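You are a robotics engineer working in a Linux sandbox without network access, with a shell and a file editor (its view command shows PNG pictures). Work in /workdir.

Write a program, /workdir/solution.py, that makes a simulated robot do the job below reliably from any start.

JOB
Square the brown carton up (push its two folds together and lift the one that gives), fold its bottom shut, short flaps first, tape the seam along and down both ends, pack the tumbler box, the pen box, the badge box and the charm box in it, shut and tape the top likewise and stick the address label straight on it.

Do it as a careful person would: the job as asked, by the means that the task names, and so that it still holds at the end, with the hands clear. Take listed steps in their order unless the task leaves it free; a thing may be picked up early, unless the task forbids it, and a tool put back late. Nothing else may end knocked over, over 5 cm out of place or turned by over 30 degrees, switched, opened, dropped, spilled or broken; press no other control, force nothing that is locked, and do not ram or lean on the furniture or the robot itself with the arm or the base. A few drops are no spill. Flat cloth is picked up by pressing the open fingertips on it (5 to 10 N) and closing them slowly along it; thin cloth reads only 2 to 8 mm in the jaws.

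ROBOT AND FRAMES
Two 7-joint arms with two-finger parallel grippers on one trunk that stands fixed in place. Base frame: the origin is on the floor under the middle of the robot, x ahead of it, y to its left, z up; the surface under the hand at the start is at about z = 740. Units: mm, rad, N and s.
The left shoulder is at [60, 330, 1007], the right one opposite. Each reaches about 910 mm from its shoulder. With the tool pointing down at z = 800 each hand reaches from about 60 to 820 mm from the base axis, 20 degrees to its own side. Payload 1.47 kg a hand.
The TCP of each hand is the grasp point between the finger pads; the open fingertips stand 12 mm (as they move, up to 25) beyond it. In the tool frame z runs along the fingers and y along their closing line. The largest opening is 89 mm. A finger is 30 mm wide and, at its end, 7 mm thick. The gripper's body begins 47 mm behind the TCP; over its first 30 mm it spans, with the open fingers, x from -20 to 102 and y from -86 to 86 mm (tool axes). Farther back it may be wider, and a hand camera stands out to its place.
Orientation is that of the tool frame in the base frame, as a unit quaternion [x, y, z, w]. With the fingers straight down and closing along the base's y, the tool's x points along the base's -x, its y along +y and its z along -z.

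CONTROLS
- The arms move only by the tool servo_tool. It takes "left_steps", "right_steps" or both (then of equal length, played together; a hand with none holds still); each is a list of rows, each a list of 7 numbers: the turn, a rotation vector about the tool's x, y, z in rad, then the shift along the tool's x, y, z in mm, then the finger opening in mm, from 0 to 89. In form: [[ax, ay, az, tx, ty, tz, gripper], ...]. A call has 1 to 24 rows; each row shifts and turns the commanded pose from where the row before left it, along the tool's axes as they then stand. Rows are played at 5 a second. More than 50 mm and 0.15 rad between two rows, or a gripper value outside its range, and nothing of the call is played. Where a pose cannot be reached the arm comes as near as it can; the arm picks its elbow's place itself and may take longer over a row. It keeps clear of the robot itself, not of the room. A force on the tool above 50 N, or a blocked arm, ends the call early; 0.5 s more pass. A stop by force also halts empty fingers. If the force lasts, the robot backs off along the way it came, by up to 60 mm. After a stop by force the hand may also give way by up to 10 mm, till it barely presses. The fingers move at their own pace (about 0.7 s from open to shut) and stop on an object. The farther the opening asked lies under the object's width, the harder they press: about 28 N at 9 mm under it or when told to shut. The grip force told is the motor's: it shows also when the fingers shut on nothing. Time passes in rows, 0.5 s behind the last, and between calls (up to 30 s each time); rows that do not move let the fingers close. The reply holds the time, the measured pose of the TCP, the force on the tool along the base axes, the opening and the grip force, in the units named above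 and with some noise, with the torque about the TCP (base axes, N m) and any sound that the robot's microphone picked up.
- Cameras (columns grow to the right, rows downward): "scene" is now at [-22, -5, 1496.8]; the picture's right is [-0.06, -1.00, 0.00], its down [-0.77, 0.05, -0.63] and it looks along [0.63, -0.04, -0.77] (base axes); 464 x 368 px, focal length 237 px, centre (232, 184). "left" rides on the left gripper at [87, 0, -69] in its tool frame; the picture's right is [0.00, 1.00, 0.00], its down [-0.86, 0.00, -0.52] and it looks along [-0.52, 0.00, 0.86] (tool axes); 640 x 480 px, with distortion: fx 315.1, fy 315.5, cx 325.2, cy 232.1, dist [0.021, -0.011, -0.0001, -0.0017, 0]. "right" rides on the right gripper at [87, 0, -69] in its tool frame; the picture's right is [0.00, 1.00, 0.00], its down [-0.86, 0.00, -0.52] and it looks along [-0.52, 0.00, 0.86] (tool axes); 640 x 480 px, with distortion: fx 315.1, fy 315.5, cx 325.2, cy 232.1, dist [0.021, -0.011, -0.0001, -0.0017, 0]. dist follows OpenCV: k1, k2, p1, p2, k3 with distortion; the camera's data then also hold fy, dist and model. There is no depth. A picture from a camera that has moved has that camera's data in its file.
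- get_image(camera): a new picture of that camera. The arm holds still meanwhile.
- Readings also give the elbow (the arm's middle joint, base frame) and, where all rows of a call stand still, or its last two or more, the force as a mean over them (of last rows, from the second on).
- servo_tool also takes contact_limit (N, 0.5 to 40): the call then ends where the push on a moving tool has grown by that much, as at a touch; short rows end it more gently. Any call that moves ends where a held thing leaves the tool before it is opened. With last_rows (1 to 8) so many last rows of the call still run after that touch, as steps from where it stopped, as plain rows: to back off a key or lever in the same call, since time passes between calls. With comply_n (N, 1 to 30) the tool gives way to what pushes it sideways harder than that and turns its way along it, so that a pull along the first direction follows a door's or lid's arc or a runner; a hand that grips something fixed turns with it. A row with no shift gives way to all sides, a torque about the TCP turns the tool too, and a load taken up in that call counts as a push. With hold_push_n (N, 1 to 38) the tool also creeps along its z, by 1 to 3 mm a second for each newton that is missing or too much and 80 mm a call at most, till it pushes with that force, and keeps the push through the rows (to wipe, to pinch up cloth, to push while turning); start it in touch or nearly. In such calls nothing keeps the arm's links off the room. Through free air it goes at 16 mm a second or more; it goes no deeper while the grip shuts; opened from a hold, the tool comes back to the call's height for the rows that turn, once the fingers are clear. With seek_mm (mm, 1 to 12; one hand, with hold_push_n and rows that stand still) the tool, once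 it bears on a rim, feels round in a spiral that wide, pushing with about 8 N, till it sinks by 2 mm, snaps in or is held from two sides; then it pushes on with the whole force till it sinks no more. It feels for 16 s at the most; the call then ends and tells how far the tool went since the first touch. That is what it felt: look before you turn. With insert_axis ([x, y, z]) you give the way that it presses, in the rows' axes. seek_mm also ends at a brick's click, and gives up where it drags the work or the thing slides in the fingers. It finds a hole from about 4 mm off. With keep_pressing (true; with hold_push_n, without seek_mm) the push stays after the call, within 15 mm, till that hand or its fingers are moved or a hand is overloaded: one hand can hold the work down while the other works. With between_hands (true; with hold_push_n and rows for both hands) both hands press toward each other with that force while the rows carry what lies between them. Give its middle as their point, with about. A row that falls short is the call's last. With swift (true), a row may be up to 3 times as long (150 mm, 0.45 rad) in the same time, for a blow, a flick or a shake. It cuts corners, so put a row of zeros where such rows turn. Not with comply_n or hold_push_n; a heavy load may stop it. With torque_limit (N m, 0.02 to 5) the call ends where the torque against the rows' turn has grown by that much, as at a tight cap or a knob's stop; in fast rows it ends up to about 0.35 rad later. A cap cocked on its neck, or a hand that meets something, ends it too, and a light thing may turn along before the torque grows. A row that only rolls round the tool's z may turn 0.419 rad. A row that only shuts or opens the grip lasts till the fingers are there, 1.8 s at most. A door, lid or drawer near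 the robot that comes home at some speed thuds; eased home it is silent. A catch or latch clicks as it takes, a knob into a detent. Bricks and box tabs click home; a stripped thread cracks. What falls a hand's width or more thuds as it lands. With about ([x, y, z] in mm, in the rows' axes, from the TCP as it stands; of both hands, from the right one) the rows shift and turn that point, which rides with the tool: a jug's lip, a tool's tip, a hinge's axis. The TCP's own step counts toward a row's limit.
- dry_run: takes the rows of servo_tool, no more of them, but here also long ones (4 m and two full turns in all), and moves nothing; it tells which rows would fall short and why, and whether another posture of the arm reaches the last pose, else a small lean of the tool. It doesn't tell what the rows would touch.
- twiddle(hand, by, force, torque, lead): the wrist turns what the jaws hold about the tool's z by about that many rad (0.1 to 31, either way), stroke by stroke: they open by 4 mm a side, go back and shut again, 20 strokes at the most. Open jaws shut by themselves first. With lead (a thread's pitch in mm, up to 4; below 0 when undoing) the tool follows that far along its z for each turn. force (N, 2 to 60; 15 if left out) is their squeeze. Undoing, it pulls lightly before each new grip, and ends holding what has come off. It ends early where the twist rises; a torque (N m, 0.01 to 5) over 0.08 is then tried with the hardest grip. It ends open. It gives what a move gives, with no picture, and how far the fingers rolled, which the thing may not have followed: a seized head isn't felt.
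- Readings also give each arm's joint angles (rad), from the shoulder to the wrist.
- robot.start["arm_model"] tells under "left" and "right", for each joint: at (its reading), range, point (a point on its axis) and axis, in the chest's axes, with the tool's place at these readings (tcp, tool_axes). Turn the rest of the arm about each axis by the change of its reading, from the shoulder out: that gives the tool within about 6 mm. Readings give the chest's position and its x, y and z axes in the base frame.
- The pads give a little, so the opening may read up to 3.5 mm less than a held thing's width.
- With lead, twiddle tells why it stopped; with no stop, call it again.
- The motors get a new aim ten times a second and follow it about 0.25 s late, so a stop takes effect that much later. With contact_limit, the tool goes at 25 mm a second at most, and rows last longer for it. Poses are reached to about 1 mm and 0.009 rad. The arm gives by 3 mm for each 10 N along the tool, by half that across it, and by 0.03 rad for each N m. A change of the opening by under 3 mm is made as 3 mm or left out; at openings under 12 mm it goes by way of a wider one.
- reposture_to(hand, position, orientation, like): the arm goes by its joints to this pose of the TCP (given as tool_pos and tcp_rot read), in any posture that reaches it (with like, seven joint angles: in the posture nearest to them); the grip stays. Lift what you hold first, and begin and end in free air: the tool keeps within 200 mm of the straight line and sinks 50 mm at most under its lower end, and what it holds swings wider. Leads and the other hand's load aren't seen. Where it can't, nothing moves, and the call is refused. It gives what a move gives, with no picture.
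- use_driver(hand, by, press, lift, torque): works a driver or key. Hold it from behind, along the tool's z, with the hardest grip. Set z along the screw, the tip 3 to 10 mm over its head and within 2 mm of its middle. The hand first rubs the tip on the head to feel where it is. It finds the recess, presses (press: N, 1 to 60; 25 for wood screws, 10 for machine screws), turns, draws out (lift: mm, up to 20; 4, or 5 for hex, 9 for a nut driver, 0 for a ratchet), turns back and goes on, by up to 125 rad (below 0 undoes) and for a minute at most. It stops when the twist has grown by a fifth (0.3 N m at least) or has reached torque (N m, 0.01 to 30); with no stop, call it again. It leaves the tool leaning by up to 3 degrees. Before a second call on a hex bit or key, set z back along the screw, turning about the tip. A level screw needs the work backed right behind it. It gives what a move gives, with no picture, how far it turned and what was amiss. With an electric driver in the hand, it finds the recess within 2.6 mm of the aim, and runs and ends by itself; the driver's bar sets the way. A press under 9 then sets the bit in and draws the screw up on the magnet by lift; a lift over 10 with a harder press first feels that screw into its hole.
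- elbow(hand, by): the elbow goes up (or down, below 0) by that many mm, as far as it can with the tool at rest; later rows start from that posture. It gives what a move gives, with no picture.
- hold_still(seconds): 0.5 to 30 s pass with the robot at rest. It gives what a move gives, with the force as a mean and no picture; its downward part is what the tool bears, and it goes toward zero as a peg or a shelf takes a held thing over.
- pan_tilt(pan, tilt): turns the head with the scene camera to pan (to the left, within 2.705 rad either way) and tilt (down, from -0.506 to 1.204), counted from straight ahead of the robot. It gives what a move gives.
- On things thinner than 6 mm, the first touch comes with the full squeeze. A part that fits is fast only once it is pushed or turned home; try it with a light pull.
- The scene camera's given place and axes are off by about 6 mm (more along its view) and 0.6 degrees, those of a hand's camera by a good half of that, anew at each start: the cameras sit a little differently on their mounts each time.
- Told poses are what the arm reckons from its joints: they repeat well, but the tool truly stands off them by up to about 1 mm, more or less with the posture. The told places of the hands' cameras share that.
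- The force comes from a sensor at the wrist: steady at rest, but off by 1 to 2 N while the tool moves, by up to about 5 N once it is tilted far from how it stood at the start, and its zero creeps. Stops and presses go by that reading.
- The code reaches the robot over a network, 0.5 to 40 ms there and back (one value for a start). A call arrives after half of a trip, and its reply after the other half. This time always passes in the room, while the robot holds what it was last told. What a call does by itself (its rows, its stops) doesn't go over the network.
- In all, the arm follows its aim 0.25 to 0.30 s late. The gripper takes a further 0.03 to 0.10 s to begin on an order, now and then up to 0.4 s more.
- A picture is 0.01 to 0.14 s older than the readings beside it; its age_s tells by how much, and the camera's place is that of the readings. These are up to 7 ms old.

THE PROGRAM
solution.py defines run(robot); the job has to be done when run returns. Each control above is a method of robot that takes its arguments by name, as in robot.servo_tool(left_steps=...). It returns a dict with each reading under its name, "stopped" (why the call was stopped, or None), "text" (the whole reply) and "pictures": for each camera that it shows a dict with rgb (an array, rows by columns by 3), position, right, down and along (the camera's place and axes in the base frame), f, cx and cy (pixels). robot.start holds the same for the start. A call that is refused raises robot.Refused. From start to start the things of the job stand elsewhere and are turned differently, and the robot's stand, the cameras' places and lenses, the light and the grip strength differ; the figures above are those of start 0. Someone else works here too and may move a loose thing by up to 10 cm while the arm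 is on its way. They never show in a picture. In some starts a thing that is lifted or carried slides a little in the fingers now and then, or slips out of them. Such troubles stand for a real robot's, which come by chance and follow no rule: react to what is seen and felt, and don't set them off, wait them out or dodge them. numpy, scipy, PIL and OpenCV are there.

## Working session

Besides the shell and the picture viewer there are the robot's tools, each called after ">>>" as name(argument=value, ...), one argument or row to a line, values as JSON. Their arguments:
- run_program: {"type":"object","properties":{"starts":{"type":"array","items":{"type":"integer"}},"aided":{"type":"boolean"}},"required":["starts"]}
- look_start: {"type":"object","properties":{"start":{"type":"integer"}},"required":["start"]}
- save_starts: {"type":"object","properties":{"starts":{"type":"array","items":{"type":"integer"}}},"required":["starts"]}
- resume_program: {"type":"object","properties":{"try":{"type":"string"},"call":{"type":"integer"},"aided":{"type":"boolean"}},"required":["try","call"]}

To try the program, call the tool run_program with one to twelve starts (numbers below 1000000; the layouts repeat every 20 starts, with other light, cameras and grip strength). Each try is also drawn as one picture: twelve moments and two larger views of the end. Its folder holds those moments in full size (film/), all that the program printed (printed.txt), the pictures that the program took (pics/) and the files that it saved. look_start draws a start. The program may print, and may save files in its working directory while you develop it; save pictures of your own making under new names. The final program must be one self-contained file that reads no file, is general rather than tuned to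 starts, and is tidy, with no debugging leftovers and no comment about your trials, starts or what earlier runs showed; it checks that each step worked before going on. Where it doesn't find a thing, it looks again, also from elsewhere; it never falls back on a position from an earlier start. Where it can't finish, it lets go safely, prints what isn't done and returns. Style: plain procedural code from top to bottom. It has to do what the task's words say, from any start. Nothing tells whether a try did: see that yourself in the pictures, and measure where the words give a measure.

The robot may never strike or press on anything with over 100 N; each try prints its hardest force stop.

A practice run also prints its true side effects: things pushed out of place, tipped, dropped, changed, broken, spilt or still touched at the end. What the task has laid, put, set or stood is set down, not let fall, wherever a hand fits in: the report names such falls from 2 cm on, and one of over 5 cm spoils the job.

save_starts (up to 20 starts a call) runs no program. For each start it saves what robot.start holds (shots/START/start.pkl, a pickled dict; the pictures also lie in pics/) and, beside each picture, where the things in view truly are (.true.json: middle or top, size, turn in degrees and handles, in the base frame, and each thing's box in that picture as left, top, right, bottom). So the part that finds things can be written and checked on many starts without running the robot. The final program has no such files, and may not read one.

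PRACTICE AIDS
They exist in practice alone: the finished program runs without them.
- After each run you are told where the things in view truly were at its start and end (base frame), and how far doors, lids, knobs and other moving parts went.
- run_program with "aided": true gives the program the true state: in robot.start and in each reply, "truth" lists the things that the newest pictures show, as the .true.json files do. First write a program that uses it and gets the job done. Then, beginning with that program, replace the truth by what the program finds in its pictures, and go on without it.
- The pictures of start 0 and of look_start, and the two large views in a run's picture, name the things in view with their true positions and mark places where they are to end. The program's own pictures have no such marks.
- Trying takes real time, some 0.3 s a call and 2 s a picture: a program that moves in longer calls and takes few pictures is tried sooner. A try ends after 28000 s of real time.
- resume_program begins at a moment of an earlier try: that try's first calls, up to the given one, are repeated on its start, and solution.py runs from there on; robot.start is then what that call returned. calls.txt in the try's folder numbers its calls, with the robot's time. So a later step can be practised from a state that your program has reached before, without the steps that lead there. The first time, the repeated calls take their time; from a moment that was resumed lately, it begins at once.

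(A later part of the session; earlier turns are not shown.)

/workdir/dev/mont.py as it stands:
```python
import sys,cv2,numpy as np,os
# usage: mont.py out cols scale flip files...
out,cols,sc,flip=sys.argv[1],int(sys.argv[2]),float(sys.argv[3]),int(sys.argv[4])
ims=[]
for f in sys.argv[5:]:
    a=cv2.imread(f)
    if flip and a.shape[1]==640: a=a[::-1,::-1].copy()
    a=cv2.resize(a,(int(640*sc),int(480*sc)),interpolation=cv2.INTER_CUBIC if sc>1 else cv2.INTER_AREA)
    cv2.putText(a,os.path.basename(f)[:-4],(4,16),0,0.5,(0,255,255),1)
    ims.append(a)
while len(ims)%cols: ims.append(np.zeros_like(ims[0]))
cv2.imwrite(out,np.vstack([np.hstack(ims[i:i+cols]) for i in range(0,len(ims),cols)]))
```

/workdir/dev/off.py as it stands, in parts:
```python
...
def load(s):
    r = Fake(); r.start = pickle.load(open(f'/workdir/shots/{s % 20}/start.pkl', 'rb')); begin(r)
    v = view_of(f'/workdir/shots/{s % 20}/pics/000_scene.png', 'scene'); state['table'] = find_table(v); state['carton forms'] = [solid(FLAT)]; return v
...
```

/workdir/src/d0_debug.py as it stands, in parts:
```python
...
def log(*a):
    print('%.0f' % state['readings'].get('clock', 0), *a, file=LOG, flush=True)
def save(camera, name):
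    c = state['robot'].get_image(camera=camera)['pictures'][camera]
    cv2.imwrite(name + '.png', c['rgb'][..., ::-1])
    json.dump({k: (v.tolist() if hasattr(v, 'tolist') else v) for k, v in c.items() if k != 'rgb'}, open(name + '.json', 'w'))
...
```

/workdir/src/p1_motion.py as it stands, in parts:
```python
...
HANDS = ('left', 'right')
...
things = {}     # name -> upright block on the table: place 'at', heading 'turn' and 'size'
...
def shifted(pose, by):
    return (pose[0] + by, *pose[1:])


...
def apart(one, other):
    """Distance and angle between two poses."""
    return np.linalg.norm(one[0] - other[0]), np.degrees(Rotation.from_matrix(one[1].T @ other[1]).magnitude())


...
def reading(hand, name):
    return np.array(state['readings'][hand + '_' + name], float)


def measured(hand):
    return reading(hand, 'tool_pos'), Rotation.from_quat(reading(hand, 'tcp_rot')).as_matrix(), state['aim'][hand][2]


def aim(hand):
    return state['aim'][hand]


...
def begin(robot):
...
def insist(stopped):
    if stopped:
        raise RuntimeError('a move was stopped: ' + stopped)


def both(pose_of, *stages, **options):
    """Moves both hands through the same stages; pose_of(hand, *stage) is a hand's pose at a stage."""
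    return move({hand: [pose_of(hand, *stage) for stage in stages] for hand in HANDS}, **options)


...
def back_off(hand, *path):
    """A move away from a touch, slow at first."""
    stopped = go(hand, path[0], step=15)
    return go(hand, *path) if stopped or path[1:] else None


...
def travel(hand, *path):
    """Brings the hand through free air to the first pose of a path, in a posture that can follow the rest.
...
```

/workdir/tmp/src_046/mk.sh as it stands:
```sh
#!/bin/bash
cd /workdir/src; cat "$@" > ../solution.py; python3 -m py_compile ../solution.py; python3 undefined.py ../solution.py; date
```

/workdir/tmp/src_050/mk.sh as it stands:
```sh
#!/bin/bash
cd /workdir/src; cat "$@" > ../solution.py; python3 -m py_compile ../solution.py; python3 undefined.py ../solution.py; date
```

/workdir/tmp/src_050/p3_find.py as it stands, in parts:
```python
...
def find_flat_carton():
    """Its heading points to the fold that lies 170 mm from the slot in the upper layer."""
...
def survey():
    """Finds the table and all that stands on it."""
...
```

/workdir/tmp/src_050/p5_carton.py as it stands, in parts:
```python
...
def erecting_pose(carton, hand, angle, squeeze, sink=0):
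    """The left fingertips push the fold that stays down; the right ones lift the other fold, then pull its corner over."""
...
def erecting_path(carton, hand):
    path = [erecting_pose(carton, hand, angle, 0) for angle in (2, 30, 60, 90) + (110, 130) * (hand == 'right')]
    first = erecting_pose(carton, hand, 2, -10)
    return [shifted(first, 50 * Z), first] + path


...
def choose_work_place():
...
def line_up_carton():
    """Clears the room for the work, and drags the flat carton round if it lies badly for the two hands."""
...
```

```bash
cd /workdir; awk '/== run_tape/{f=1} f{print} /== lay_gun_down/{if(f)exit}' runs/050_start109/log.txt | grep -v "== \|->" | cut -c1-105 | sed 's/roll<run_tape //; s/ w22.0 g28//' | awk 'NR<10 || /hold_beside|corner|lift|run_tape/ || /^4/' | grep -v bear_down; echo; awk '/== run_tape/{f=1} f{print} /== lay_gun_down/{if(f)exit}' runs/050_start106/log.txt | grep -v "== \|->" | cut -c1-105 | sed 's/roll<run_tape //; s/ w22.0 g28//' | tail -14; grep "SPOT.*carton" runs/050_start106/log.txt | sed -n '6,8p' | cut -c1-110
```

```text
348 run_tape<tape_seam r [ 650 -526  967] F[-0.3 -0.1 -4. ] w22.0 g26  
350 r [ 636 -505  968] F[ 3.6 -7.1 -3.2] w22.0 g26  
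351 r [ 636 -505  968] F[ 4.1 -7.8 -2.9] w22.0 g26  
352 r [ 636 -504  981] F[ 3.5 -7.5 -4.5] w22.0 g26  
353 r [ 636 -504  981] F[ 4.  -7.9 -4.5] w22.4 g25  
354 r [ 635 -504  994] F[ 4.7 -9.1 -5.2] w22.4 g26  
355 r [ 635 -504 1007] F[ 4.2 -8.6 -4.8] w22.4 g26  
357 round_corner<run_tape r [ 628 -490 1040] F[ 2.9 -6.5 -4.9] w22.4 g26  
358 round_corner<run_tape r [ 627 -487 1047] F[ 2.  -3.5 -1.4] w22.0 g26  
359 round_corner<run_tape r [ 627 -483 1050] F[-0.4  0.1 -4. ] w22.0 g26  
363 run_tape<tape_seam r [ 588 -410 1114] F[-0.3  0.3 -3.9] w22.0 g26  
375 back_off<hold_beside_seam l [ 453 -159  970] F[-1.3 -0.3  1.5] w75.7  
375 back_off<hold_beside_seam l [ 453 -159  970] F[-1.3 -0.3  1.5] w75.7  
378 hold_beside_seam<run_tape l [ 520 -115  984] F[-0.8  0.4  6.8] w15.6  
398 round_corner<run_tape r [ 363    5 1060] F[1.6 0.3 2.9] w23.1 g26  
403 run_tape<tape_seam r [339  48 997] F[3.  0.7 5. ] w23.1 g26  
404 r [345  36 997] F[0.5 2.9 6.4] w23.5 g26  
405 r [347  32 997] F[0.5 2.8 6.4] w23.5 g26  
405 r [349  29 997] F[-0.1  2.8  6. ] w23.5 g26  
406 r [352  24 997] F[0.6 2.4 6. ] w23.5 g26  
407 r [353  22 997] F[-0.1  4.2  6.8] w23.5 g26  
408 r [354  18 984] F[-0.3  3.9  8.5] w26.4 g26  
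409 r [355  18 970] F[0.6 3.  9. ] w29.9 g26  
410 r [355  18 956] F[ 0.5  3.3 10.1] w32.8 g26  
411 back_off<lift_gun r [336  54 955] F[ 3.6 -0.2  7.1] w33.2 g26  
413 back_off<lift_gun r [ 341   44 1069] F[ 0.4  1.7 -3.1] w22.0 g26  
417 lift_gun<tape_seam r [ 573 -382 1184] F[-0.2  1.6 -4.3] w22.0 g26  

368 r [ 448  -92 1120] F[ 0.  -1.   4.8] w22.1 g28 : rip 
370 r [ 427  -53 1108] F[-1.1 -0.7  5.8] w22.1 g28 : rip 
375 round_corner<run_tape r [ 394    7 1064] F[-1.3  0.8  2.7] w22.1 g28  
380 run_tape<tape_seam r [373  47 989] F[-1.5  0.1 -2.4] w22.1 g28  
381 r [376  38 990] F[-4.7  5.3 -2. ] w22.1 g28 : rip 
382 r [376  37 990] F[-5.7  7.1 -1.4] w22.1 g28  
383 r [378  35 976] F[-4.7  4.8 -1.8] w22.1 g28  
384 r [378  35 976] F[-5.7  6.3 -1.5] w22.1 g28  
384 r [378  35 976] F[-6.5  6.7 -1.5] w22.1 g28  
386 r [378  34 963] F[-6.4  7.7 -1.7] w22.1 g28  
387 r [379  34 948] F[-6.3  7.7 -1.9] w22.1 g28  
389 back_off<lift_gun r [369  53 947] F[-0.4 -1.4 -2.6] w22.1 g28  
390 back_off<lift_gun r [ 373   44 1064] F[-0.9 -0.9 -3.6] w22.1 g28  
394 lift_gun<tape_seam r [ 604 -380 1191] F[-0.2 -0.2 -4.2] w22.1 g28 : snap 
182 SPOT v11 carton [ 520.1 -231.3] 118.1 form 0 clear true [ 525.  -228.5  876. ] 118.0 kbf=0 kw=89 fbf=0 ftf
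188 SPOT v12 carton [ 528.3 -226.6] -61.5 form 0 clear true [ 525.  -228.5  876. ] 118.0 kbf=0 ktf=1 kw=89 fbf
276 SPOT v13 carton [ 525.6 -230.9] -61.3 form 0 clear true [ 527.  -230.5  876. ] 118.0 kbf=50 ktf=1 kw=90 fb
```

```bash
cd /workdir; grep -n "thud\|left the tool\|w0.0 g" runs/050_start1*/log.txt | grep -v "RESUMED" | cut -c1-190 | head; awk '/== lift_gun/{f=1} f{print} /== keep_gun/{if(f)exit}' runs/050_start113/log.txt | cut -c1-150 | head -12; echo; for s in 113 114 115 116 117 118 102 103 105 106 109; do echo -n "$s: "; grep -- "-> lower" -B3 runs/050_start$s/log.txt | grep -A1 "lower<lay_gun" | grep -- "-> lower" | awk '{printf "%s ", $4}'; grep -h -o " g2[0-9]" runs/050_start$s/log.txt | sort | uniq -c | sort -rn | head -1; done
```

```text
runs/050_start113/log.txt:217:416 lay_gun_down<tape_seam r [ 540 -672  978] F[-0.1 -0.4  0.1] w0.0 g18 : thud STOP stopped in row 1 (right hand): the held thing left the tool; the commanded 
runs/050_start113/log.txt:296:555 travel<push_to_near_wall r [ 549 -242  984] F[-0.1 -0.3  0. ] w0.0 g14  
runs/050_start113/log.txt:297:558 push_to_near_wall<pack_boxes r [ 548 -241  835] F[-0.1 -0.3  0.5] w0.0 g14  
runs/050_start113/log.txt:298:559 push_to_near_wall<pack_boxes r [ 548 -241  809] F[ 0.1 -0.3  0.6] w0.0 g14  
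runs/050_start113/log.txt:299:563 push_to_near_wall<pack_boxes r [ 499 -269  796] F[0.3 0.2 0.3] w0.0 g14  
runs/050_start113/log.txt:300:563 back_off<push_to_near_wall r [ 505 -265  800] F[-0.5 -0.3  0.4] w0.0 g14  
runs/050_start113/log.txt:301:567 back_off<push_to_near_wall r [ 505 -266 1005] F[-0.3 -0.3  0.1] w0.0 g14  
runs/050_start113/log.txt:384:721 back_off<fold_long_flaps r [ 589 -238  977] F[-0.3 -0.6  0.2] w0.0 g19  
runs/050_start113/log.txt:387:737 fold_long_flaps<persist r [ 514 -279  872] F[0.  0.3 3.9] w0.0 g19  
runs/050_start113/log.txt:388:743 back_off<fold_long_flaps r [ 514 -278  891] F[0.2 0.  1.8] w0.0 g19  
403 == lift_gun 928.5
404 back_off<lift_gun r [344  52 949] F[ 0.2 -0.5 -3.9] w22.0 g23  
405 back_off<lift_gun r [ 349   42 1066] F[ 0.6 -0.5 -3.8] w22.0 g24 : snap 
408 lift_gun<tape_seam r [ 583 -381 1189] F[ 0.3  0.  -4.2] w22.0 g23  
408 == lay_gun_down
413 SWING right [ 1.4 -1.1 -0.9  2.1 -1.4  1.  -0. ] [-0.7 -0.4  0.   2.5  0.9  0.6  1.8] True
415 travel<lay_gun_down r [ 539 -673 1002] F[0.8 0.  0.1] w22.0 g0  
416 lay_gun_down<tape_seam r [ 540 -672  978] F[-0.1 -0.4  0.1] w0.0 g18 : thud STOP stopped in row 1 (right hand): the held thing left the tool; the 
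417 set_jaws<release r [ 540 -672  978] F[ 0.2 -0.3  0. ] w55.9 g0  
418 back_off<lay_gun_down r [ 526 -673  993] F[ 0.4 -0.5 -0.2] w55.9 g0  
419 back_off<lay_gun_down r [ 526 -673  993] F[ 0.3 -0.5  0. ] w55.9 g0  
421 back_off<tape_seam l [ 529 -118 1054] F[ 0.3 -0.3  0.2] w0.0  

113:      33  g23
114:      82  g28
115:      73  g28
116:      81  g28
117:      77  g26
118:      77  g28
102:      76  g28
103:      77  g28
105:      41  g28
106:      51  g28
109:     102  g26grep: -B3: No such file or directory
grep: -B3: No such file or directory
grep: -B3: No such file or directory
grep: -B3: No such file or directory
grep: -B3: No such file or directory
grep: -B3: No such file or directory
grep: -B3: No such file or directory
grep: -B3: No such file or directory
grep: -B3: No such file or directory
grep: -B3: No such file or directory
grep: -B3: No such file or directory
```

```bash
cd /workdir; for s in 114 115 116; do grep "LABEL" runs/050_start$s/log.txt | head -1 | cut -c1-330; done; v1=$(grep "LABEL" runs/050_start114/log.txt | head -1 | awk '{print $3}'); v2=$(grep "LABEL" runs/050_start115/log.txt | head -1 | awk '{print $3}');  v3=$(grep "LABEL" runs/050_start116/log.txt | head -1 | awk '{print $3}'); python3 dev/mont.py tmp/m.png 3 0.6 0 runs/050_start114/$v1.png runs/050_start115/$v2.png runs/050_start116/$v3.png; sed -n '/== square_up/,/RAISED square/p' runs/050_start119/log.txt | grep -v "POSTURE\|change_posture\|== \|travel" | cut -c1-150 | sed -n '14,30p'
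```

```text
1121 LABEL v50 {'at': array([ 607.3, -110.2,  740. ]), 'turn': np.float64(103.94264855069295), 'shape': 0, 'sum': 13659.378303617239, 'whole': np.True_, 'seen': np.float32(0.99978065)} {'name': 'address label', 'centre': [558.0, -206.0, 845.0], 'size': [76.0, 114.0, 0.0], 'yaw': -150.0, 'tilt': 0, 'foot_top_z': [844.0, 845.0]}
965 LABEL v40 {'at': array([549.9, -97.2, 740. ]), 'turn': np.float64(101.51570257067664), 'shape': 0, 'sum': 13875.258135676384, 'whole': np.True_, 'seen': np.float32(1.0)} {'name': 'address label', 'centre': [504.0, -225.0, 845.0], 'size': [76.0, 114.0, 0.0], 'yaw': -151.0, 'tilt': 0, 'foot_top_z': [845.0, 845.0]}
990 LABEL v40 {'at': array([ 529.9, -212.2,  740. ]), 'turn': np.float64(117.63506651885312), 'shape': 0, 'sum': 11839.8084702224, 'whole': np.True_, 'seen': np.float32(0.98271126)} {'name': 'address label', 'centre': [532.0, -212.0, 845.0], 'size': [76.0, 114.0, 0.0], 'yaw': -152.0, 'tilt': 0, 'foot_top_z': [844.0, 845.0]}
89 seize<carry l [584 144 790] F[ 0.4 -0.3 -0.4] w31.2  
90 seize<carry l [580 167 877] F[ 0.6 -0.7 -0.7] w31.2  
90    -> seize True
94 lower<carry l [580 173 783] F[ 0.5 -0.6 -0.5] w31.2  
97 lower<carry l [581 173 771] F[ 0.3 -0.5  0.1] w31.2  STOP stopped in row 12 (left hand): the force on the tool changed by as much as was asked; the
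97    -> lower -0.1
98 set_jaws<release l [581 173 771] F[ 0.7 -0.7 -0.2] w40.4  
100 back_off<carry l [581 174 881] F[ 0.5 -0.6 -0.2] w40.4  
106 SPOT v09 pen box [549.2 126.7] 59.5 form 0 clear true [552.0, 122.0, 752.0] 60.0
114 bear_down<line_up_carton l [475 -19 777] F[1.6 0.3 0.6] w0.0  
114 bear_down<line_up_carton l [475 -19 774] F[-1.1  2.6  7.5] w0.0  
115 bear_down<line_up_carton l [475 -19 774] F[-2.3  3.6 11.8] w0.0  
115    -> bear_down -3.4
117 bear_down<line_up_carton r [ 680 -364  781] F[-1.7  0.2  5.4] w0.0  
117 bear_down<line_up_carton r [ 680 -364  780] F[-4.5  1.1 11.9] w0.0  
117    -> bear_down 3.5
120 line_up_carton<square_up l [459 -45 774] F[ 1.   3.1 10.6] w0.0 r [ 682 -376  781] F[ 0.3  2.  10. ] w0.0  
```

View /workdir/tmp/m.png

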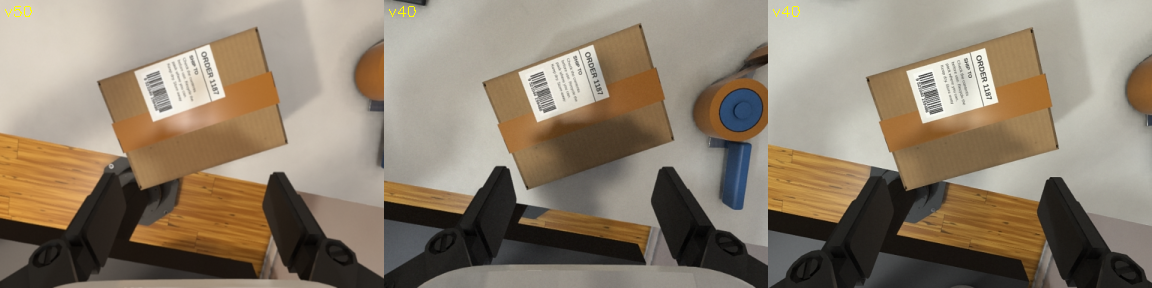

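```bash
cd /workdir; sed -n '/== square_up/,/RAISED square/p' runs/050_start119/log.txt | grep "SPOT.*carton\|raise_fold\|== carry\|plan_drag" | grep -v "travel\|== raise\|back_off" | cut -c1-135 | head -24; grep "SPOT.*label" runs/050_start119/log.txt | cut -c1-100
```

```text
40 SPOT v06 carton [ 564.3 -240.6] 96.8 form 0 clear 
53 raise_fold<square_up l [537 -17 768] F[-0.5 -0.3  0. ] w0.0 r [ 590 -463  766] F[-0.1  0.   0. ] w0.0  
59 raise_fold<square_up l [540 -42 771] F[-0.9  0.8  4. ] w0.0 r [ 589 -450  819] F[ 0.1  0.  -0.1] w0.0  
64    -> raise_fold False
70 SPOT v07 carton [ 559.4 -198.3] 96.8 form 0 clear 
70 == plan_drag
70 == carry pen box left (0, 15, 55) 810 18
130 SPOT v10 carton [ 551.7 -219.3] 99.2 form 0 clear 
132 SPOT v11 carton [ 552.  -220.9] 99.0 form 0 clear 
142 raise_fold<square_up l [516   1 767] F[ 0.1 -0.2 -0.1] w0.0 r [ 587 -443  767] F[ 0.  -0.3  0.1] w0.0  
149 raise_fold<square_up l [520 -23 770] F[-1.7  1.   4.3] w0.0 r [ 584 -429  819] F[-0.2 -0.2 -0.1] w0.0  
154    -> raise_fold False
160 SPOT v12 carton [ 548.6 -197.4] 98.1 form 0 clear 
162 SPOT v13 carton [ 548.8 -198. ] 98.0 form 0 clear 
171 raise_fold<square_up l [517  24 768] F[ 0.1 -0.3 -0.4] w0.0 r [ 580 -421  767] F[ 0.2 -0.4 -0.1] w0.0  
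177 raise_fold<square_up l [520   0 770] F[-1.6  1.4  4.4] w0.0 r [ 578 -408  819] F[ 0.2 -0.2 -0.2] w0.0  
183    -> raise_fold False
188 SPOT v14 carton [ 544.7 -190.3] 97.5 form 0 clear 
188 == carry pen box left (0, 0, 0) 810 18
226 SPOT v17 carton [ 544.2 -189.2] 97.3 form 0 clear 
237 raise_fold<square_up l [516  34 767] F[-0.3 -0.3  0. ] w0.0 r [ 573 -412  767] F[0.1 0.  0. ] w0.0  
244 raise_fold<square_up l [519   9 770] F[-1.1  1.5  5.1] w0.0 r [ 571 -398  819] F[ 0.1  0.  -0.3] w0.0  
249    -> raise_fold False
255 SPOT v18 carton [ 537.7 -172.1] 96.8 form 0 clear 
8 SPOT v01 label block [720.6  64.6] -16.9 form 0 UNCLEAR 
24 SPOT v04 label block [702.8  70.9] 163.9 form 0 clear true [706.0, 63.0, 785.0] -107.0
```

```bash
cd /workdir; grep -h "raise_fold<square_up l" runs/046_start1*/log.txt runs/050_start1*/log.txt | awk 'NR>0' | grep " 8[12][0-9]\] F" | sed 's/raise_fold<square_up//; s/w0.0//g' | awk '{printf "%s | ", substr($0, index($0,"]")-3, 24)} NR%4==0 {print ""}'; cat > dev/b4.py <<'E'

def run(robot):
    begin(robot); survey(); choose_work_place(); line_up_carton(); find_flat_carton(); carton = things['carton']
    def pose_of(hand, *stage): return erecting_pose(carton, hand, *stage)
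    for hand in HANDS: insist(travel(hand, *erecting_path(carton, hand)))
    both(pose_of, (2, -10), contact_limit=10); log('Q', reading('left', 'joint angles'), measured('left')[0] - aim('left')[0])
    for k, stage in enumerate([(2, -3), (2, 2), (2, 5), (2, 8), (2.2, 12), (2.5, 16), (3.5, 16)]):
        both(pose_of, stage, step=4); log('D', stage, measured('left')[0] - aim('left')[0], apart(measured('left'), aim('left'))[1].round(1), reading('left', 'torque'))
        if k in (0, 3, 5): save('left', 'q%d' % k)
    for hand in HANDS: back_off(hand, shifted(aim(hand), 120 * Z))
E
cd src; ./mk.sh p[1-8]_*.py d0_debug.py ../dev/b4.py
```

```text
766] F[-0.5 10.   2.5]   | 766] F[-3.3  9.3  2.2]   | 766] F[-1.8 10.4  1.7]   | 767] F[-2.1 10.7  4.6]   | 
768] F[1.  9.1 2.4]  r [ | 767] F[ 2.6 10.8  3.7]   | 766] F[2.  8.7 1.8]  r [ | 767] F[-0.4  9.5  1.9]   | 
767] F[ 0.4 10.4  2.1]   | 768] F[-2.6 10.   3.4]   | 766] F[ 0.5 11.9  3.6]   | 766] F[0.6 9.8 2.4]  r [ | 
768] F[-1.8  9.8  5. ]   | 767] F[-2.7 10.6  4.2]   | 767] F[2.5 9.4 3.3]  r [ | 767] F[1.7 9.  1.8]  r [ | 
767] F[-2.7 11.4  3.7]   | 766] F[-4.5 13.9  8.2]   | 767] F[-0.1  8.5  0.8]   | 767] F[-0.3  9.3  2.3]   | 
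767] F[0.5 9.8 2.8]  r [ | 767] F[-4.9 11.1  4.9]   | 768] F[-1.1  8.7  2. ]   | 771] F[-0.9  0.8  4. ]   | 
770] F[-1.7  1.   4.3]   | 770] F[-1.6  1.4  4.4]   | 770] F[-1.1  1.5  5.1]   | undefined Spy line 1829
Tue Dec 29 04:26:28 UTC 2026
```

>>> run_program(
  starts=[119],
  aided=true,
)

```text
start 119: the program ran to its end; ended at 63 s after 34 calls; force stops 0; side effects: none; picture: runs/051_start119/film.png
truly, at the start (base frame, mm): brown carton middle [555.0, -161.0, 742.0], turned -84.0 degrees; tumbler box middle [757.0, 235.0, 768.0], turned 64.0 degrees; brown carton inside top [510.0, -165.0, 828.0], turned -84.0 degrees; pen box middle [598.0, 71.0, 752.0], turned 101.0 degrees; badge box middle [464.0, 167.0, 755.0], turned -157.0 degrees; charm box middle [549.0, 285.0, 752.0], turned -144.0 degrees; address label middle [706.0, 63.0, 830.0], turned -107.0 degrees; brown carton back wall middle [573.0, -330.0, 752.0], turned to 178.0 degrees (shut 90.0, open 0.0); brown carton back top flap middle [666.0, -319.0, 752.0], turned to 0.0 degrees (shut 90.0, open 0.0); brown carton back bottom flap middle [480.0, -340.0, 752.0], turned to 0.0 degrees (shut 90.0, open 0.0); brown carton front top flap middle [648.0, -151.0, 742.0], turned to 0.0 degrees (shut 90.0, open 0.0); brown carton left wall middle [551.0, -126.0, 749.0], turned to 2.0 degrees (shut 90.0, open 0.0); brown carton left top flap middle [640.0, -116.0, 749.0], turned to 0.0 degrees (shut 90.0, open 0.0); brown carton front bottom flap middle [461.0, -171.0, 742.0], turned to 0.0 degrees (shut 90.0, open 0.0); brown carton left bottom flap middle [461.0, -135.0, 749.0], turned to 0.0 degrees (shut 90.0, open 0.0); label block middle [706.0, 63.0, 785.0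], turned -107.0 degrees
truly, at the end (base frame, mm): brown carton middle [551.0, -140.0, 742.0], turned -84.0 degrees; tumbler box middle [757.0, 235.0, 768.0], turned 64.0 degrees; brown carton inside top [507.0, -145.0, 828.0], turned -84.0 degrees; pen box middle [598.0, 71.0, 752.0], turned 101.0 degrees; badge box middle [464.0, 167.0, 755.0], turned -157.0 degrees; charm box middle [549.0, 285.0, 752.0], turned -144.0 degrees; address label middle [706.0, 63.0, 830.0], turned -107.0 degrees; brown carton left wall middle [548.0, -105.0, 749.0], turned to 2.0 degrees (shut 90.0, open 0.0); brown carton right wall middle [574.0, -344.0, 745.0], turned to 2.0 degrees (shut 90.0, open 0.0); brown carton left bottom flap middle [458.0, -115.0, 749.0], turned to 0.0 degrees (shut 90.0, open 0.0); brown carton left top flap middle [637.0, -95.0, 749.0], turned to 0.0 degrees (shut 90.0, open 0.0); brown carton back wall middle [570.0, -309.0, 752.0], turned to 178.0 degrees (shut 90.0, open 0.0); brown carton right top flap middle [663.0, -334.0, 745.0], turned to -0.0 degrees (shut 90.0, open 0.0); brown carton front bottom flap middle [458.0, -150.0, 742.0], turned to 0.0 degrees (shut 90.0, open 0.0); brown carton back top flap middle [663.0, -299.0, 752.0], turned to 0.0 degrees (shut 90.0, open 0.0); brown carton back bottom flap middle [477.0, -319.0, 752.0], turned to 0.0 degrees (shut 90.0, open 0.0)
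truly, parts that move: brown carton back wall turns from 90 (shut) to 0 (open) degrees: 178 at the start, 178 to 178 on the way, 178 at the end; brown carton back top flap turns from 90 (shut) to 0 (open) degrees: 0 at the start, 0 to 0 on the way, 0 at the end; brown carton back bottom flap turns from 90 (shut) to 0 (open) degrees: 0 at the start, 0 to 0 on the way, 0 at the end; brown carton front top flap turns from 90 (shut) to 0 (open) degrees: 0 at the start, 0 to 0 on the way, -0 at the end; brown carton left wall turns from 90 (shut) to 0 (open) degrees: 2 at the start, 2 to 2 on the way, 2 at the end; brown carton left top flap turns from 90 (shut) to 0 (open) degrees: 0 at the start, 0 to 0 on the way, 0 at the end; brown carton front bottom flap turns from 90 (shut) to 0 (open) degrees: 0 at the start, 0 to 0 on the way, 0 at the end; brown carton left bottom flap turns from 90 (shut) to 0 (open) degrees: 0 at the start, 0 to 0 on the way, 0 at the end
```

```bash
cd /workdir; sed -n '/ Q /,$p' runs/051_start119/log.txt | cut -c1-120 | sed 's/w0.0//g' | head -16; python3 dev/mont.py tmp/m.png 3 0.6 0 runs/051_start119/q[035].png
```

```text
52 Q [ 0.5  0.7  0.2  1.7 -0.2  0.8  0.8] [-1.   0.3 -0.3]
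53 run<<module> l [538 -23 768] F[0.  0.1 0.3]  r [ 590 -456  766] F[ 0.1 -0.5 -0.2]   
53 D (2, -3) [-0.9  0.5  0.4] 0.3 [-0.  0.  0.]
54 run<<module> l [539 -27 768] F[-0.9  2.8  1.3]  r [ 589 -453  766] F[ 0.3 -2.9 -0.1]   
54 D (2, 2) [-0.3  1.1  0.4] 0.4 [0. 0. 0.]
55 run<<module> l [539 -28 768] F[-1.5  5.6  2.4]  r [ 588 -453  766] F[ 0.8 -7.3 -0.4]   
55 D (2, 5) [-0.5  3.6  0.3] 0.5 [ 0.1 -0.   0. ]
56 run<<module> l [541 -30 770] F[1.3 1.4 1. ]  r [ 588 -452  766] F[ 0.1 -4.  -0.5]   
56 D (2, 8) [1.2 4.2 2.7] 0.6 [-0.1  0.2  0. ]
57 run<<module> l [541 -38 770] F[-0.4  2.3  4.3]  r [ 588 -444  766] F[ 0.5 -4.4 -0.3]   
57 D (2.2, 12) [0.5 0.2 2.7] 0.3 [ 0.   0.1 -0. ]
58 run<<module> l [542 -41 770] F[-0.7  3.1  5.6]  r [ 587 -442  767] F[ 0.6 -5.7 -0.4]   
58 D (2.5, 16) [0.6 0.8 2.9] 0.4 [ 0.   0.1 -0. ]
58 run<<module> l [542 -41 770] F[-0.8  3.1  5.8]  r [ 586 -441  770] F[ 0.9 -5.7 -0.8]   
58 D (3.5, 16) [0.6 1.  3. ] 0.3 [ 0.1  0.1 -0. ]
61 back_off<run l [540 -43 888] F[-0.1 -0.2  0.5]   
```

View /workdir/tmp/m.png

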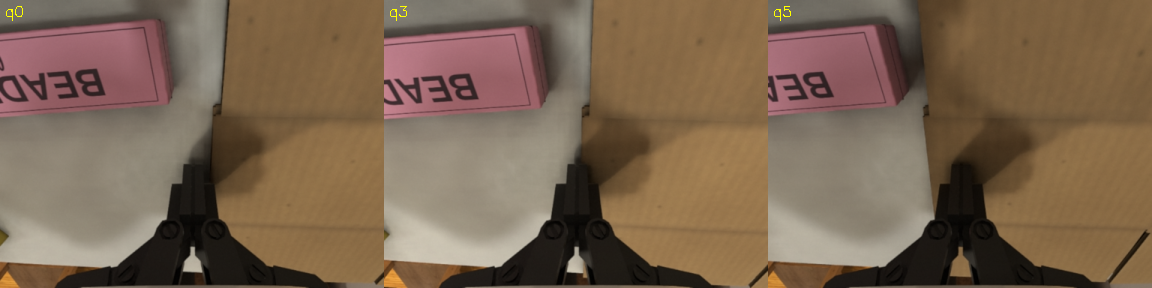

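```bash
cd /workdir; grep -B4 -A2 "back_off<lift_gun.*short" runs/050_start118/log.txt | head -7 | cut -c1-220; ls runs/050_start118/*.pkl | xargs -n1 basename | tr '\n' ' '; awk '$2>436 && $2<442' runs/050_start118/calls.txt; python3 - <<'E'
import pickle,glob
for s in (118,105,106,109,113,114,116):
    d,t,f = pickle.load(open(sorted(glob.glob(f'/workdir/runs/050_start{s}/at*_fold_flaps.pkl'))[0],'rb')); print(s, d['work place'][:2], t['carton']['at'][:2].round(), round(t['carton']['turn'],1), d['table'])
E
```

```text
438 roll<run_tape r [378  67 952] F[-0.5 -0.5 -4.1] w22.9 g28  
438    -> roll 20.0
438 == lift_gun 928.5
439 back_off<lift_gun r [356 106 952] F[ 0.  -0.1 -4.4] w22.9 g27  
440 back_off<lift_gun r [357 104 970] F[-0.3 -0.4 -4.1] w22.0 g28  STOP the right arm fell short
440    joints [[1.85, 0.39, -0.46, 2.05, -1.3, 1.39, 0.98]] [array([ 360.9,   95.1, 1068.9])] 7]
441 lift_gun<tape_seam r [356 104 970] F[-0.1 -0.4 -4.2] w22.0 g28  STOP the right arm fell short
at0031_survey.pkl at0033_choose_work_place.pkl at0147_square_up.pkl at0215_stand_carton.pkl at0303_fold_flaps.pkl 222 436.7 s servo_tool
223 437.5 s servo_tool
224 438.2 s servo_tool
225 439.4 s servo_tool
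226 440.3 s servo_tool
227 441.1 s servo_tool
118 [ 520. -190.] [ 517. -178.] 119.7 (np.float64(392.0), np.float64(432.0))
105 [ 480. -180.] [ 482. -178.] 120.2 (np.float64(196.0), np.float64(488.0))
106 [ 520. -230.] [ 526. -231.] 118.7 (np.float64(392.0), np.float64(468.0))
109 [ 490. -230.] [ 494. -233.] 118.5 (np.float64(236.0), np.float64(328.0))
113 [ 500. -230.] [ 503. -233.] 119.0 (np.float64(252.0), np.float64(324.0))
114 [ 520. -230.] [ 527. -241.] 118.3 (np.float64(396.0), np.float64(368.0))
116 [ 500. -230.] [ 501. -231.] 119.7 (np.float64(359.2), np.float64(308.0))
```

```bash
cd /workdir; awk '/== run_tape/{f=1} f{print} /== lift_gun/{if(f)exit}' runs/050_start118/log.txt | grep -v "== \|->" | cut -c1-100 | sed 's/roll<run_tape //; s/ w22.0 g28//; s/<run_tape//; s/hold_beside_seam/hbs/' | awk 'NR==2 || NR==6 || NR>12' | awk '!/^43[3-8]/ || NR%4==0'
```

```text
358 r [ 667 -453  974] F[ 5.  -8.7  9. ] w44.0 g27  
363 round_corner r [ 658 -431 1041] F[-1.5  0.   1.9] w36.9 g26  
376 r [ 567 -270 1136] F[ 4.  -5.5 13.8] w43.1 g27  
378 RESUMED stopped in row 3 (left hand): the held thing left the tool; the comman [0.3 0.8 2.8]
379 r [ 551 -240 1138] F[ 7.3 -6.2 18. ] w42.8 g28  
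379 r [ 551 -240 1138] F[ 7.3 -6.2 18. ] w42.8 g28  
381 r [ 536 -210 1145] F[12.1 -6.6 24.3] w39.7 g28  
382 RESUMED stopped in row 3 (left hand): the held thing left the tool; the comman [ 0.4 -0.3 -0.2]
383 back_off<hbs l [ 473 -106  975] F[ 0.  -0.3  0.2] w74.7  
383 back_off<hbs l [ 473 -106  975] F[ 0.  -0.3  0.2] w74.7  
386 hbs l [541 -60 980] F[ 0.2 -0.1  0.4] w0.0  
387 bear_down<hbs l [542 -60 961] F[0.3 0.2 8.2] w0.0  
388 bear_down<hbs l [543 -60 955] F[-0.6  2.2 10.3] w0.0  
388 bear_down<hbs l [543 -60 954] F[-1.9  3.5 19.3] w0.0  
389 bear_down<hbs l [543 -60 954] F[-4.   4.8 22.1] w0.0  
391 r [ 506 -162 1133] F[-1.8 -2.6 -4.1]  
392 r [ 505 -161 1128] F[-2.  -2.4 -2.9]  
393 r [ 505 -161 1124] F[-2.  -2.1 -3.1] w22.0 g27  
394 r [ 506 -162 1119] F[-2.3 -2.1 -2.8]  
394 r [ 505 -161 1115] F[-2.3 -2.2 -3.1]  
396 r [ 482 -122 1109] F[-2.4 -2.8 -3.1]  
397 r [ 482 -121 1106] F[-2.5 -2.7 -2.4]  
398 r [ 482 -121 1102] F[-2.1 -2.4 -2. ]  
399 r [ 482 -121 1102] F[-2.2 -2.4 -2.1]  
400 r [ 482 -121 1102] F[-2.2 -2.6 -1.9]  
402 r [ 460  -81 1096] F[-2.9 -3.9 -4. ]  
402 r [ 460  -81 1096] F[-2.2 -4.2 -2.5]  
403 r [ 460  -81 1096] F[-2.  -3.6 -3.8]  
404 r [ 460  -81 1096] F[-2.  -3.6 -3.7]  
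405 r [ 460  -81 1096] F[-2.1 -3.6 -3.8]  
407 r [ 437  -42 1088] F[-2.1 -4.7 -2.9]  
408 r [ 437  -42 1088] F[-1.9 -4.7 -2.7]  
408 r [ 437  -42 1088] F[-1.8 -4.6 -2.7]  
409 r [ 437  -42 1088] F[-1.9 -4.5 -2.8]  
410 r [ 437  -42 1088] F[-1.8 -4.5 -2.8]  
412 r [ 415   -4 1078] F[-2.1 -4.9 -2. ]  
413 r [ 415   -4 1078] F[-2.  -4.8 -1.9]  
414 r [ 415   -4 1078] F[-2.  -4.7 -1.9]  
414 r [ 415   -4 1078] F[-1.9 -4.8 -1.9]  
415 r [ 415   -4 1078] F[-2.  -4.8 -1.9]  
420 round_corner r [ 382   57 1038] F[-1.2 -0.3 -3.7]  
424 run_tape<tape_seam r [359  99 994] F[-0.1 -0.3 -4.2]  
425 r [366  86 995] F[ 0.  -0.4 -4.5]  
426 r [370  81 994] F[-1.1 -0.3 -4.2]  
427 r [371  76 994] F[-2.3  0.3 -4.5]  
428 r [375  71 994] F[-0.3 -0.5 -3.8]  
429 r [378  67 995] F[ 0.  -0.1 -4.2]  
430 r [376  68 983] F[-1.5  1.   5.1]  
431 r [377  68 983] F[-1.5  1.1  4.9]  
431 r [377  68 983] F[-1.4  0.9  4.8]  
432 r [377  68 983] F[-1.5  0.6  4.6]  
433 r [377  68 983] F[-1.5  0.6  4.6]  
437 r [378  67 952] F[-0.5 -0.4 -4.3] w22.9 g28  
```

```bash
cd /workdir; grep "SPOT.* gun" runs/050_start113/log.txt | cut -c1-100 | sed -n '4,7p'; v=$(grep "SPOT.* gun" runs/050_start113/log.txt | awk '{print $3}'); set -- $v; python3 dev/mont.py tmp/m.png 2 0.9 0 runs/050_start113/$3.png runs/050_start113/$5.png; awk '/== poise_gun/{f=1} f{print} /roll<run_tape/{if(f && ++n==2)exit}' runs/050_start118/log.txt | grep " r \[" | cut -c1-100;  awk '/== run_tape/{n++} n==2 && /rip/' runs/050_start106/log.txt | wc -l
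```

```text
319 SPOT v17 gun [ 581.7 -650.6] 4.8 form 0 UNCLEAR true [583.0, -649.0, 769.0] 3.0
426 SPOT v18 gun None true [526.0, -721.0, 767.0] 38.0
426 SPOT v19 gun [ 492.5 -668.8] 47.3 form 0 UNCLEAR true [526.0, -721.0, 767.0] 38.0
428 SPOT v20 gun None true [525.0, -719.0, 767.0] 38.0
345 poise_gun<tape_seam r [ 453 -566 1020] F[ 0.  -0.5 -4.1] w22.0 g28  
350 poise_gun<tape_seam r [ 600 -327 1188] F[-0.4 -0.4 -4.1] w22.0 g28  
356 run_tape<tape_seam r [ 682 -489  978] F[  9.4 -18.2  12.5] w43.1 g27 : rip, snap 
358 roll<run_tape r [ 667 -453  974] F[ 5.  -8.7  9. ] w44.0 g27  
359 roll<run_tape r [ 666 -450  986] F[ 3.4 -6.9  5.9] w42.5 g26  
0
```

View /workdir/tmp/m.png

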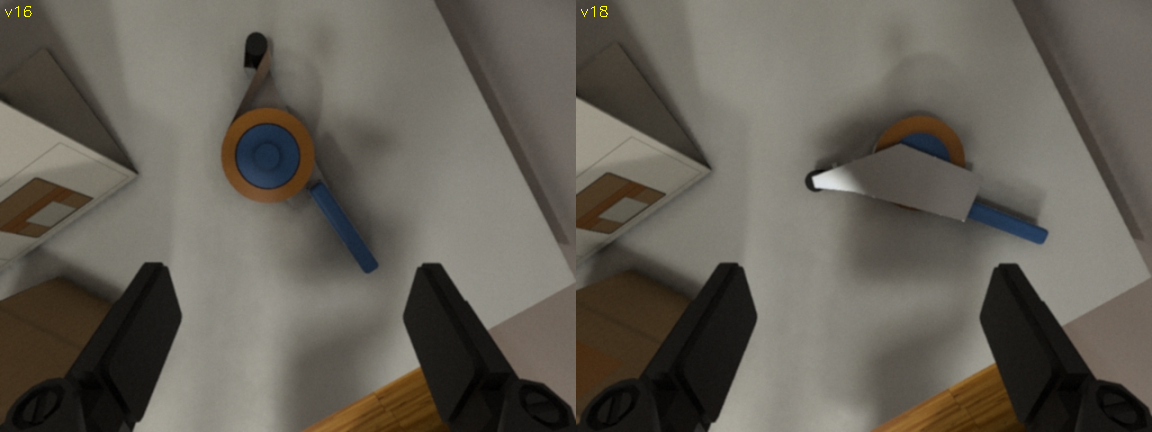

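```bash
cd /workdir && ls src dev runs | head -120 && wc -l src/p*.py src/d0_debug.py
```

```text
dev:
all.sh
b1.py
b2.py
b3.py
b4.py
base0.py
chk.sh
cs.py
e1.py
e10.py
e11.py
e12.py
e13.py
e14.py
e15.py
e16.py
e17.py
e18.py
e19.py
e2.py
e20.py
e21.py
e22.py
e23.py
e24.py
e3.py
e4.py
e5.py
e6.py
e7.py
e8.py
e9.py
fake.py
g1.py
g10.py
g11.py
g12.py
g13.py
g2.py
g3.py
g4.py
g5.py
g6.py
g7.py
g8.py
g9.py
geo.py
h1.py
h10.py
h11.py
h2.py
h3.py
h4.py
h5.py
h6.py
h7.py
h8.py
h9.py
k1.py
k2.py
k3.py
k4.py
k5.py
k6.py
k7.py
k8.py
k9.py
kin.py
kin2.py
lay.py
lib.py
maps.py
mont.py
off.py
r1.py
r2.py
r3.py
r4.py
r5.py
r6.py
t.py
v1.py
v2.py
v3.py
w1.py
w2.py
w3.py
w4.py
w5.py
world.py

runs:
002_start1
003_start0
004_start0
005_start0
006_start0
007_start0
008_start0
009_start0
010_start0
011_start0
012_start0
013_start0
014_start0
015_start0
016_start0
017_start0
018_start0
019_start0
020_start0
021_start0
022_start0
022_start20
022_start40
022_start60
023_start0
024_start0
025_start0
  471 src/p1_motion.py
  145 src/p2_vision.py
  148 src/p3_find.py
  297 src/p4_boxes.py
  346 src/p5_carton.py
  261 src/p6_tape.py
   84 src/p7_label.py
   38 src/p8_run.py
   99 src/d0_debug.py
 1889 total
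```

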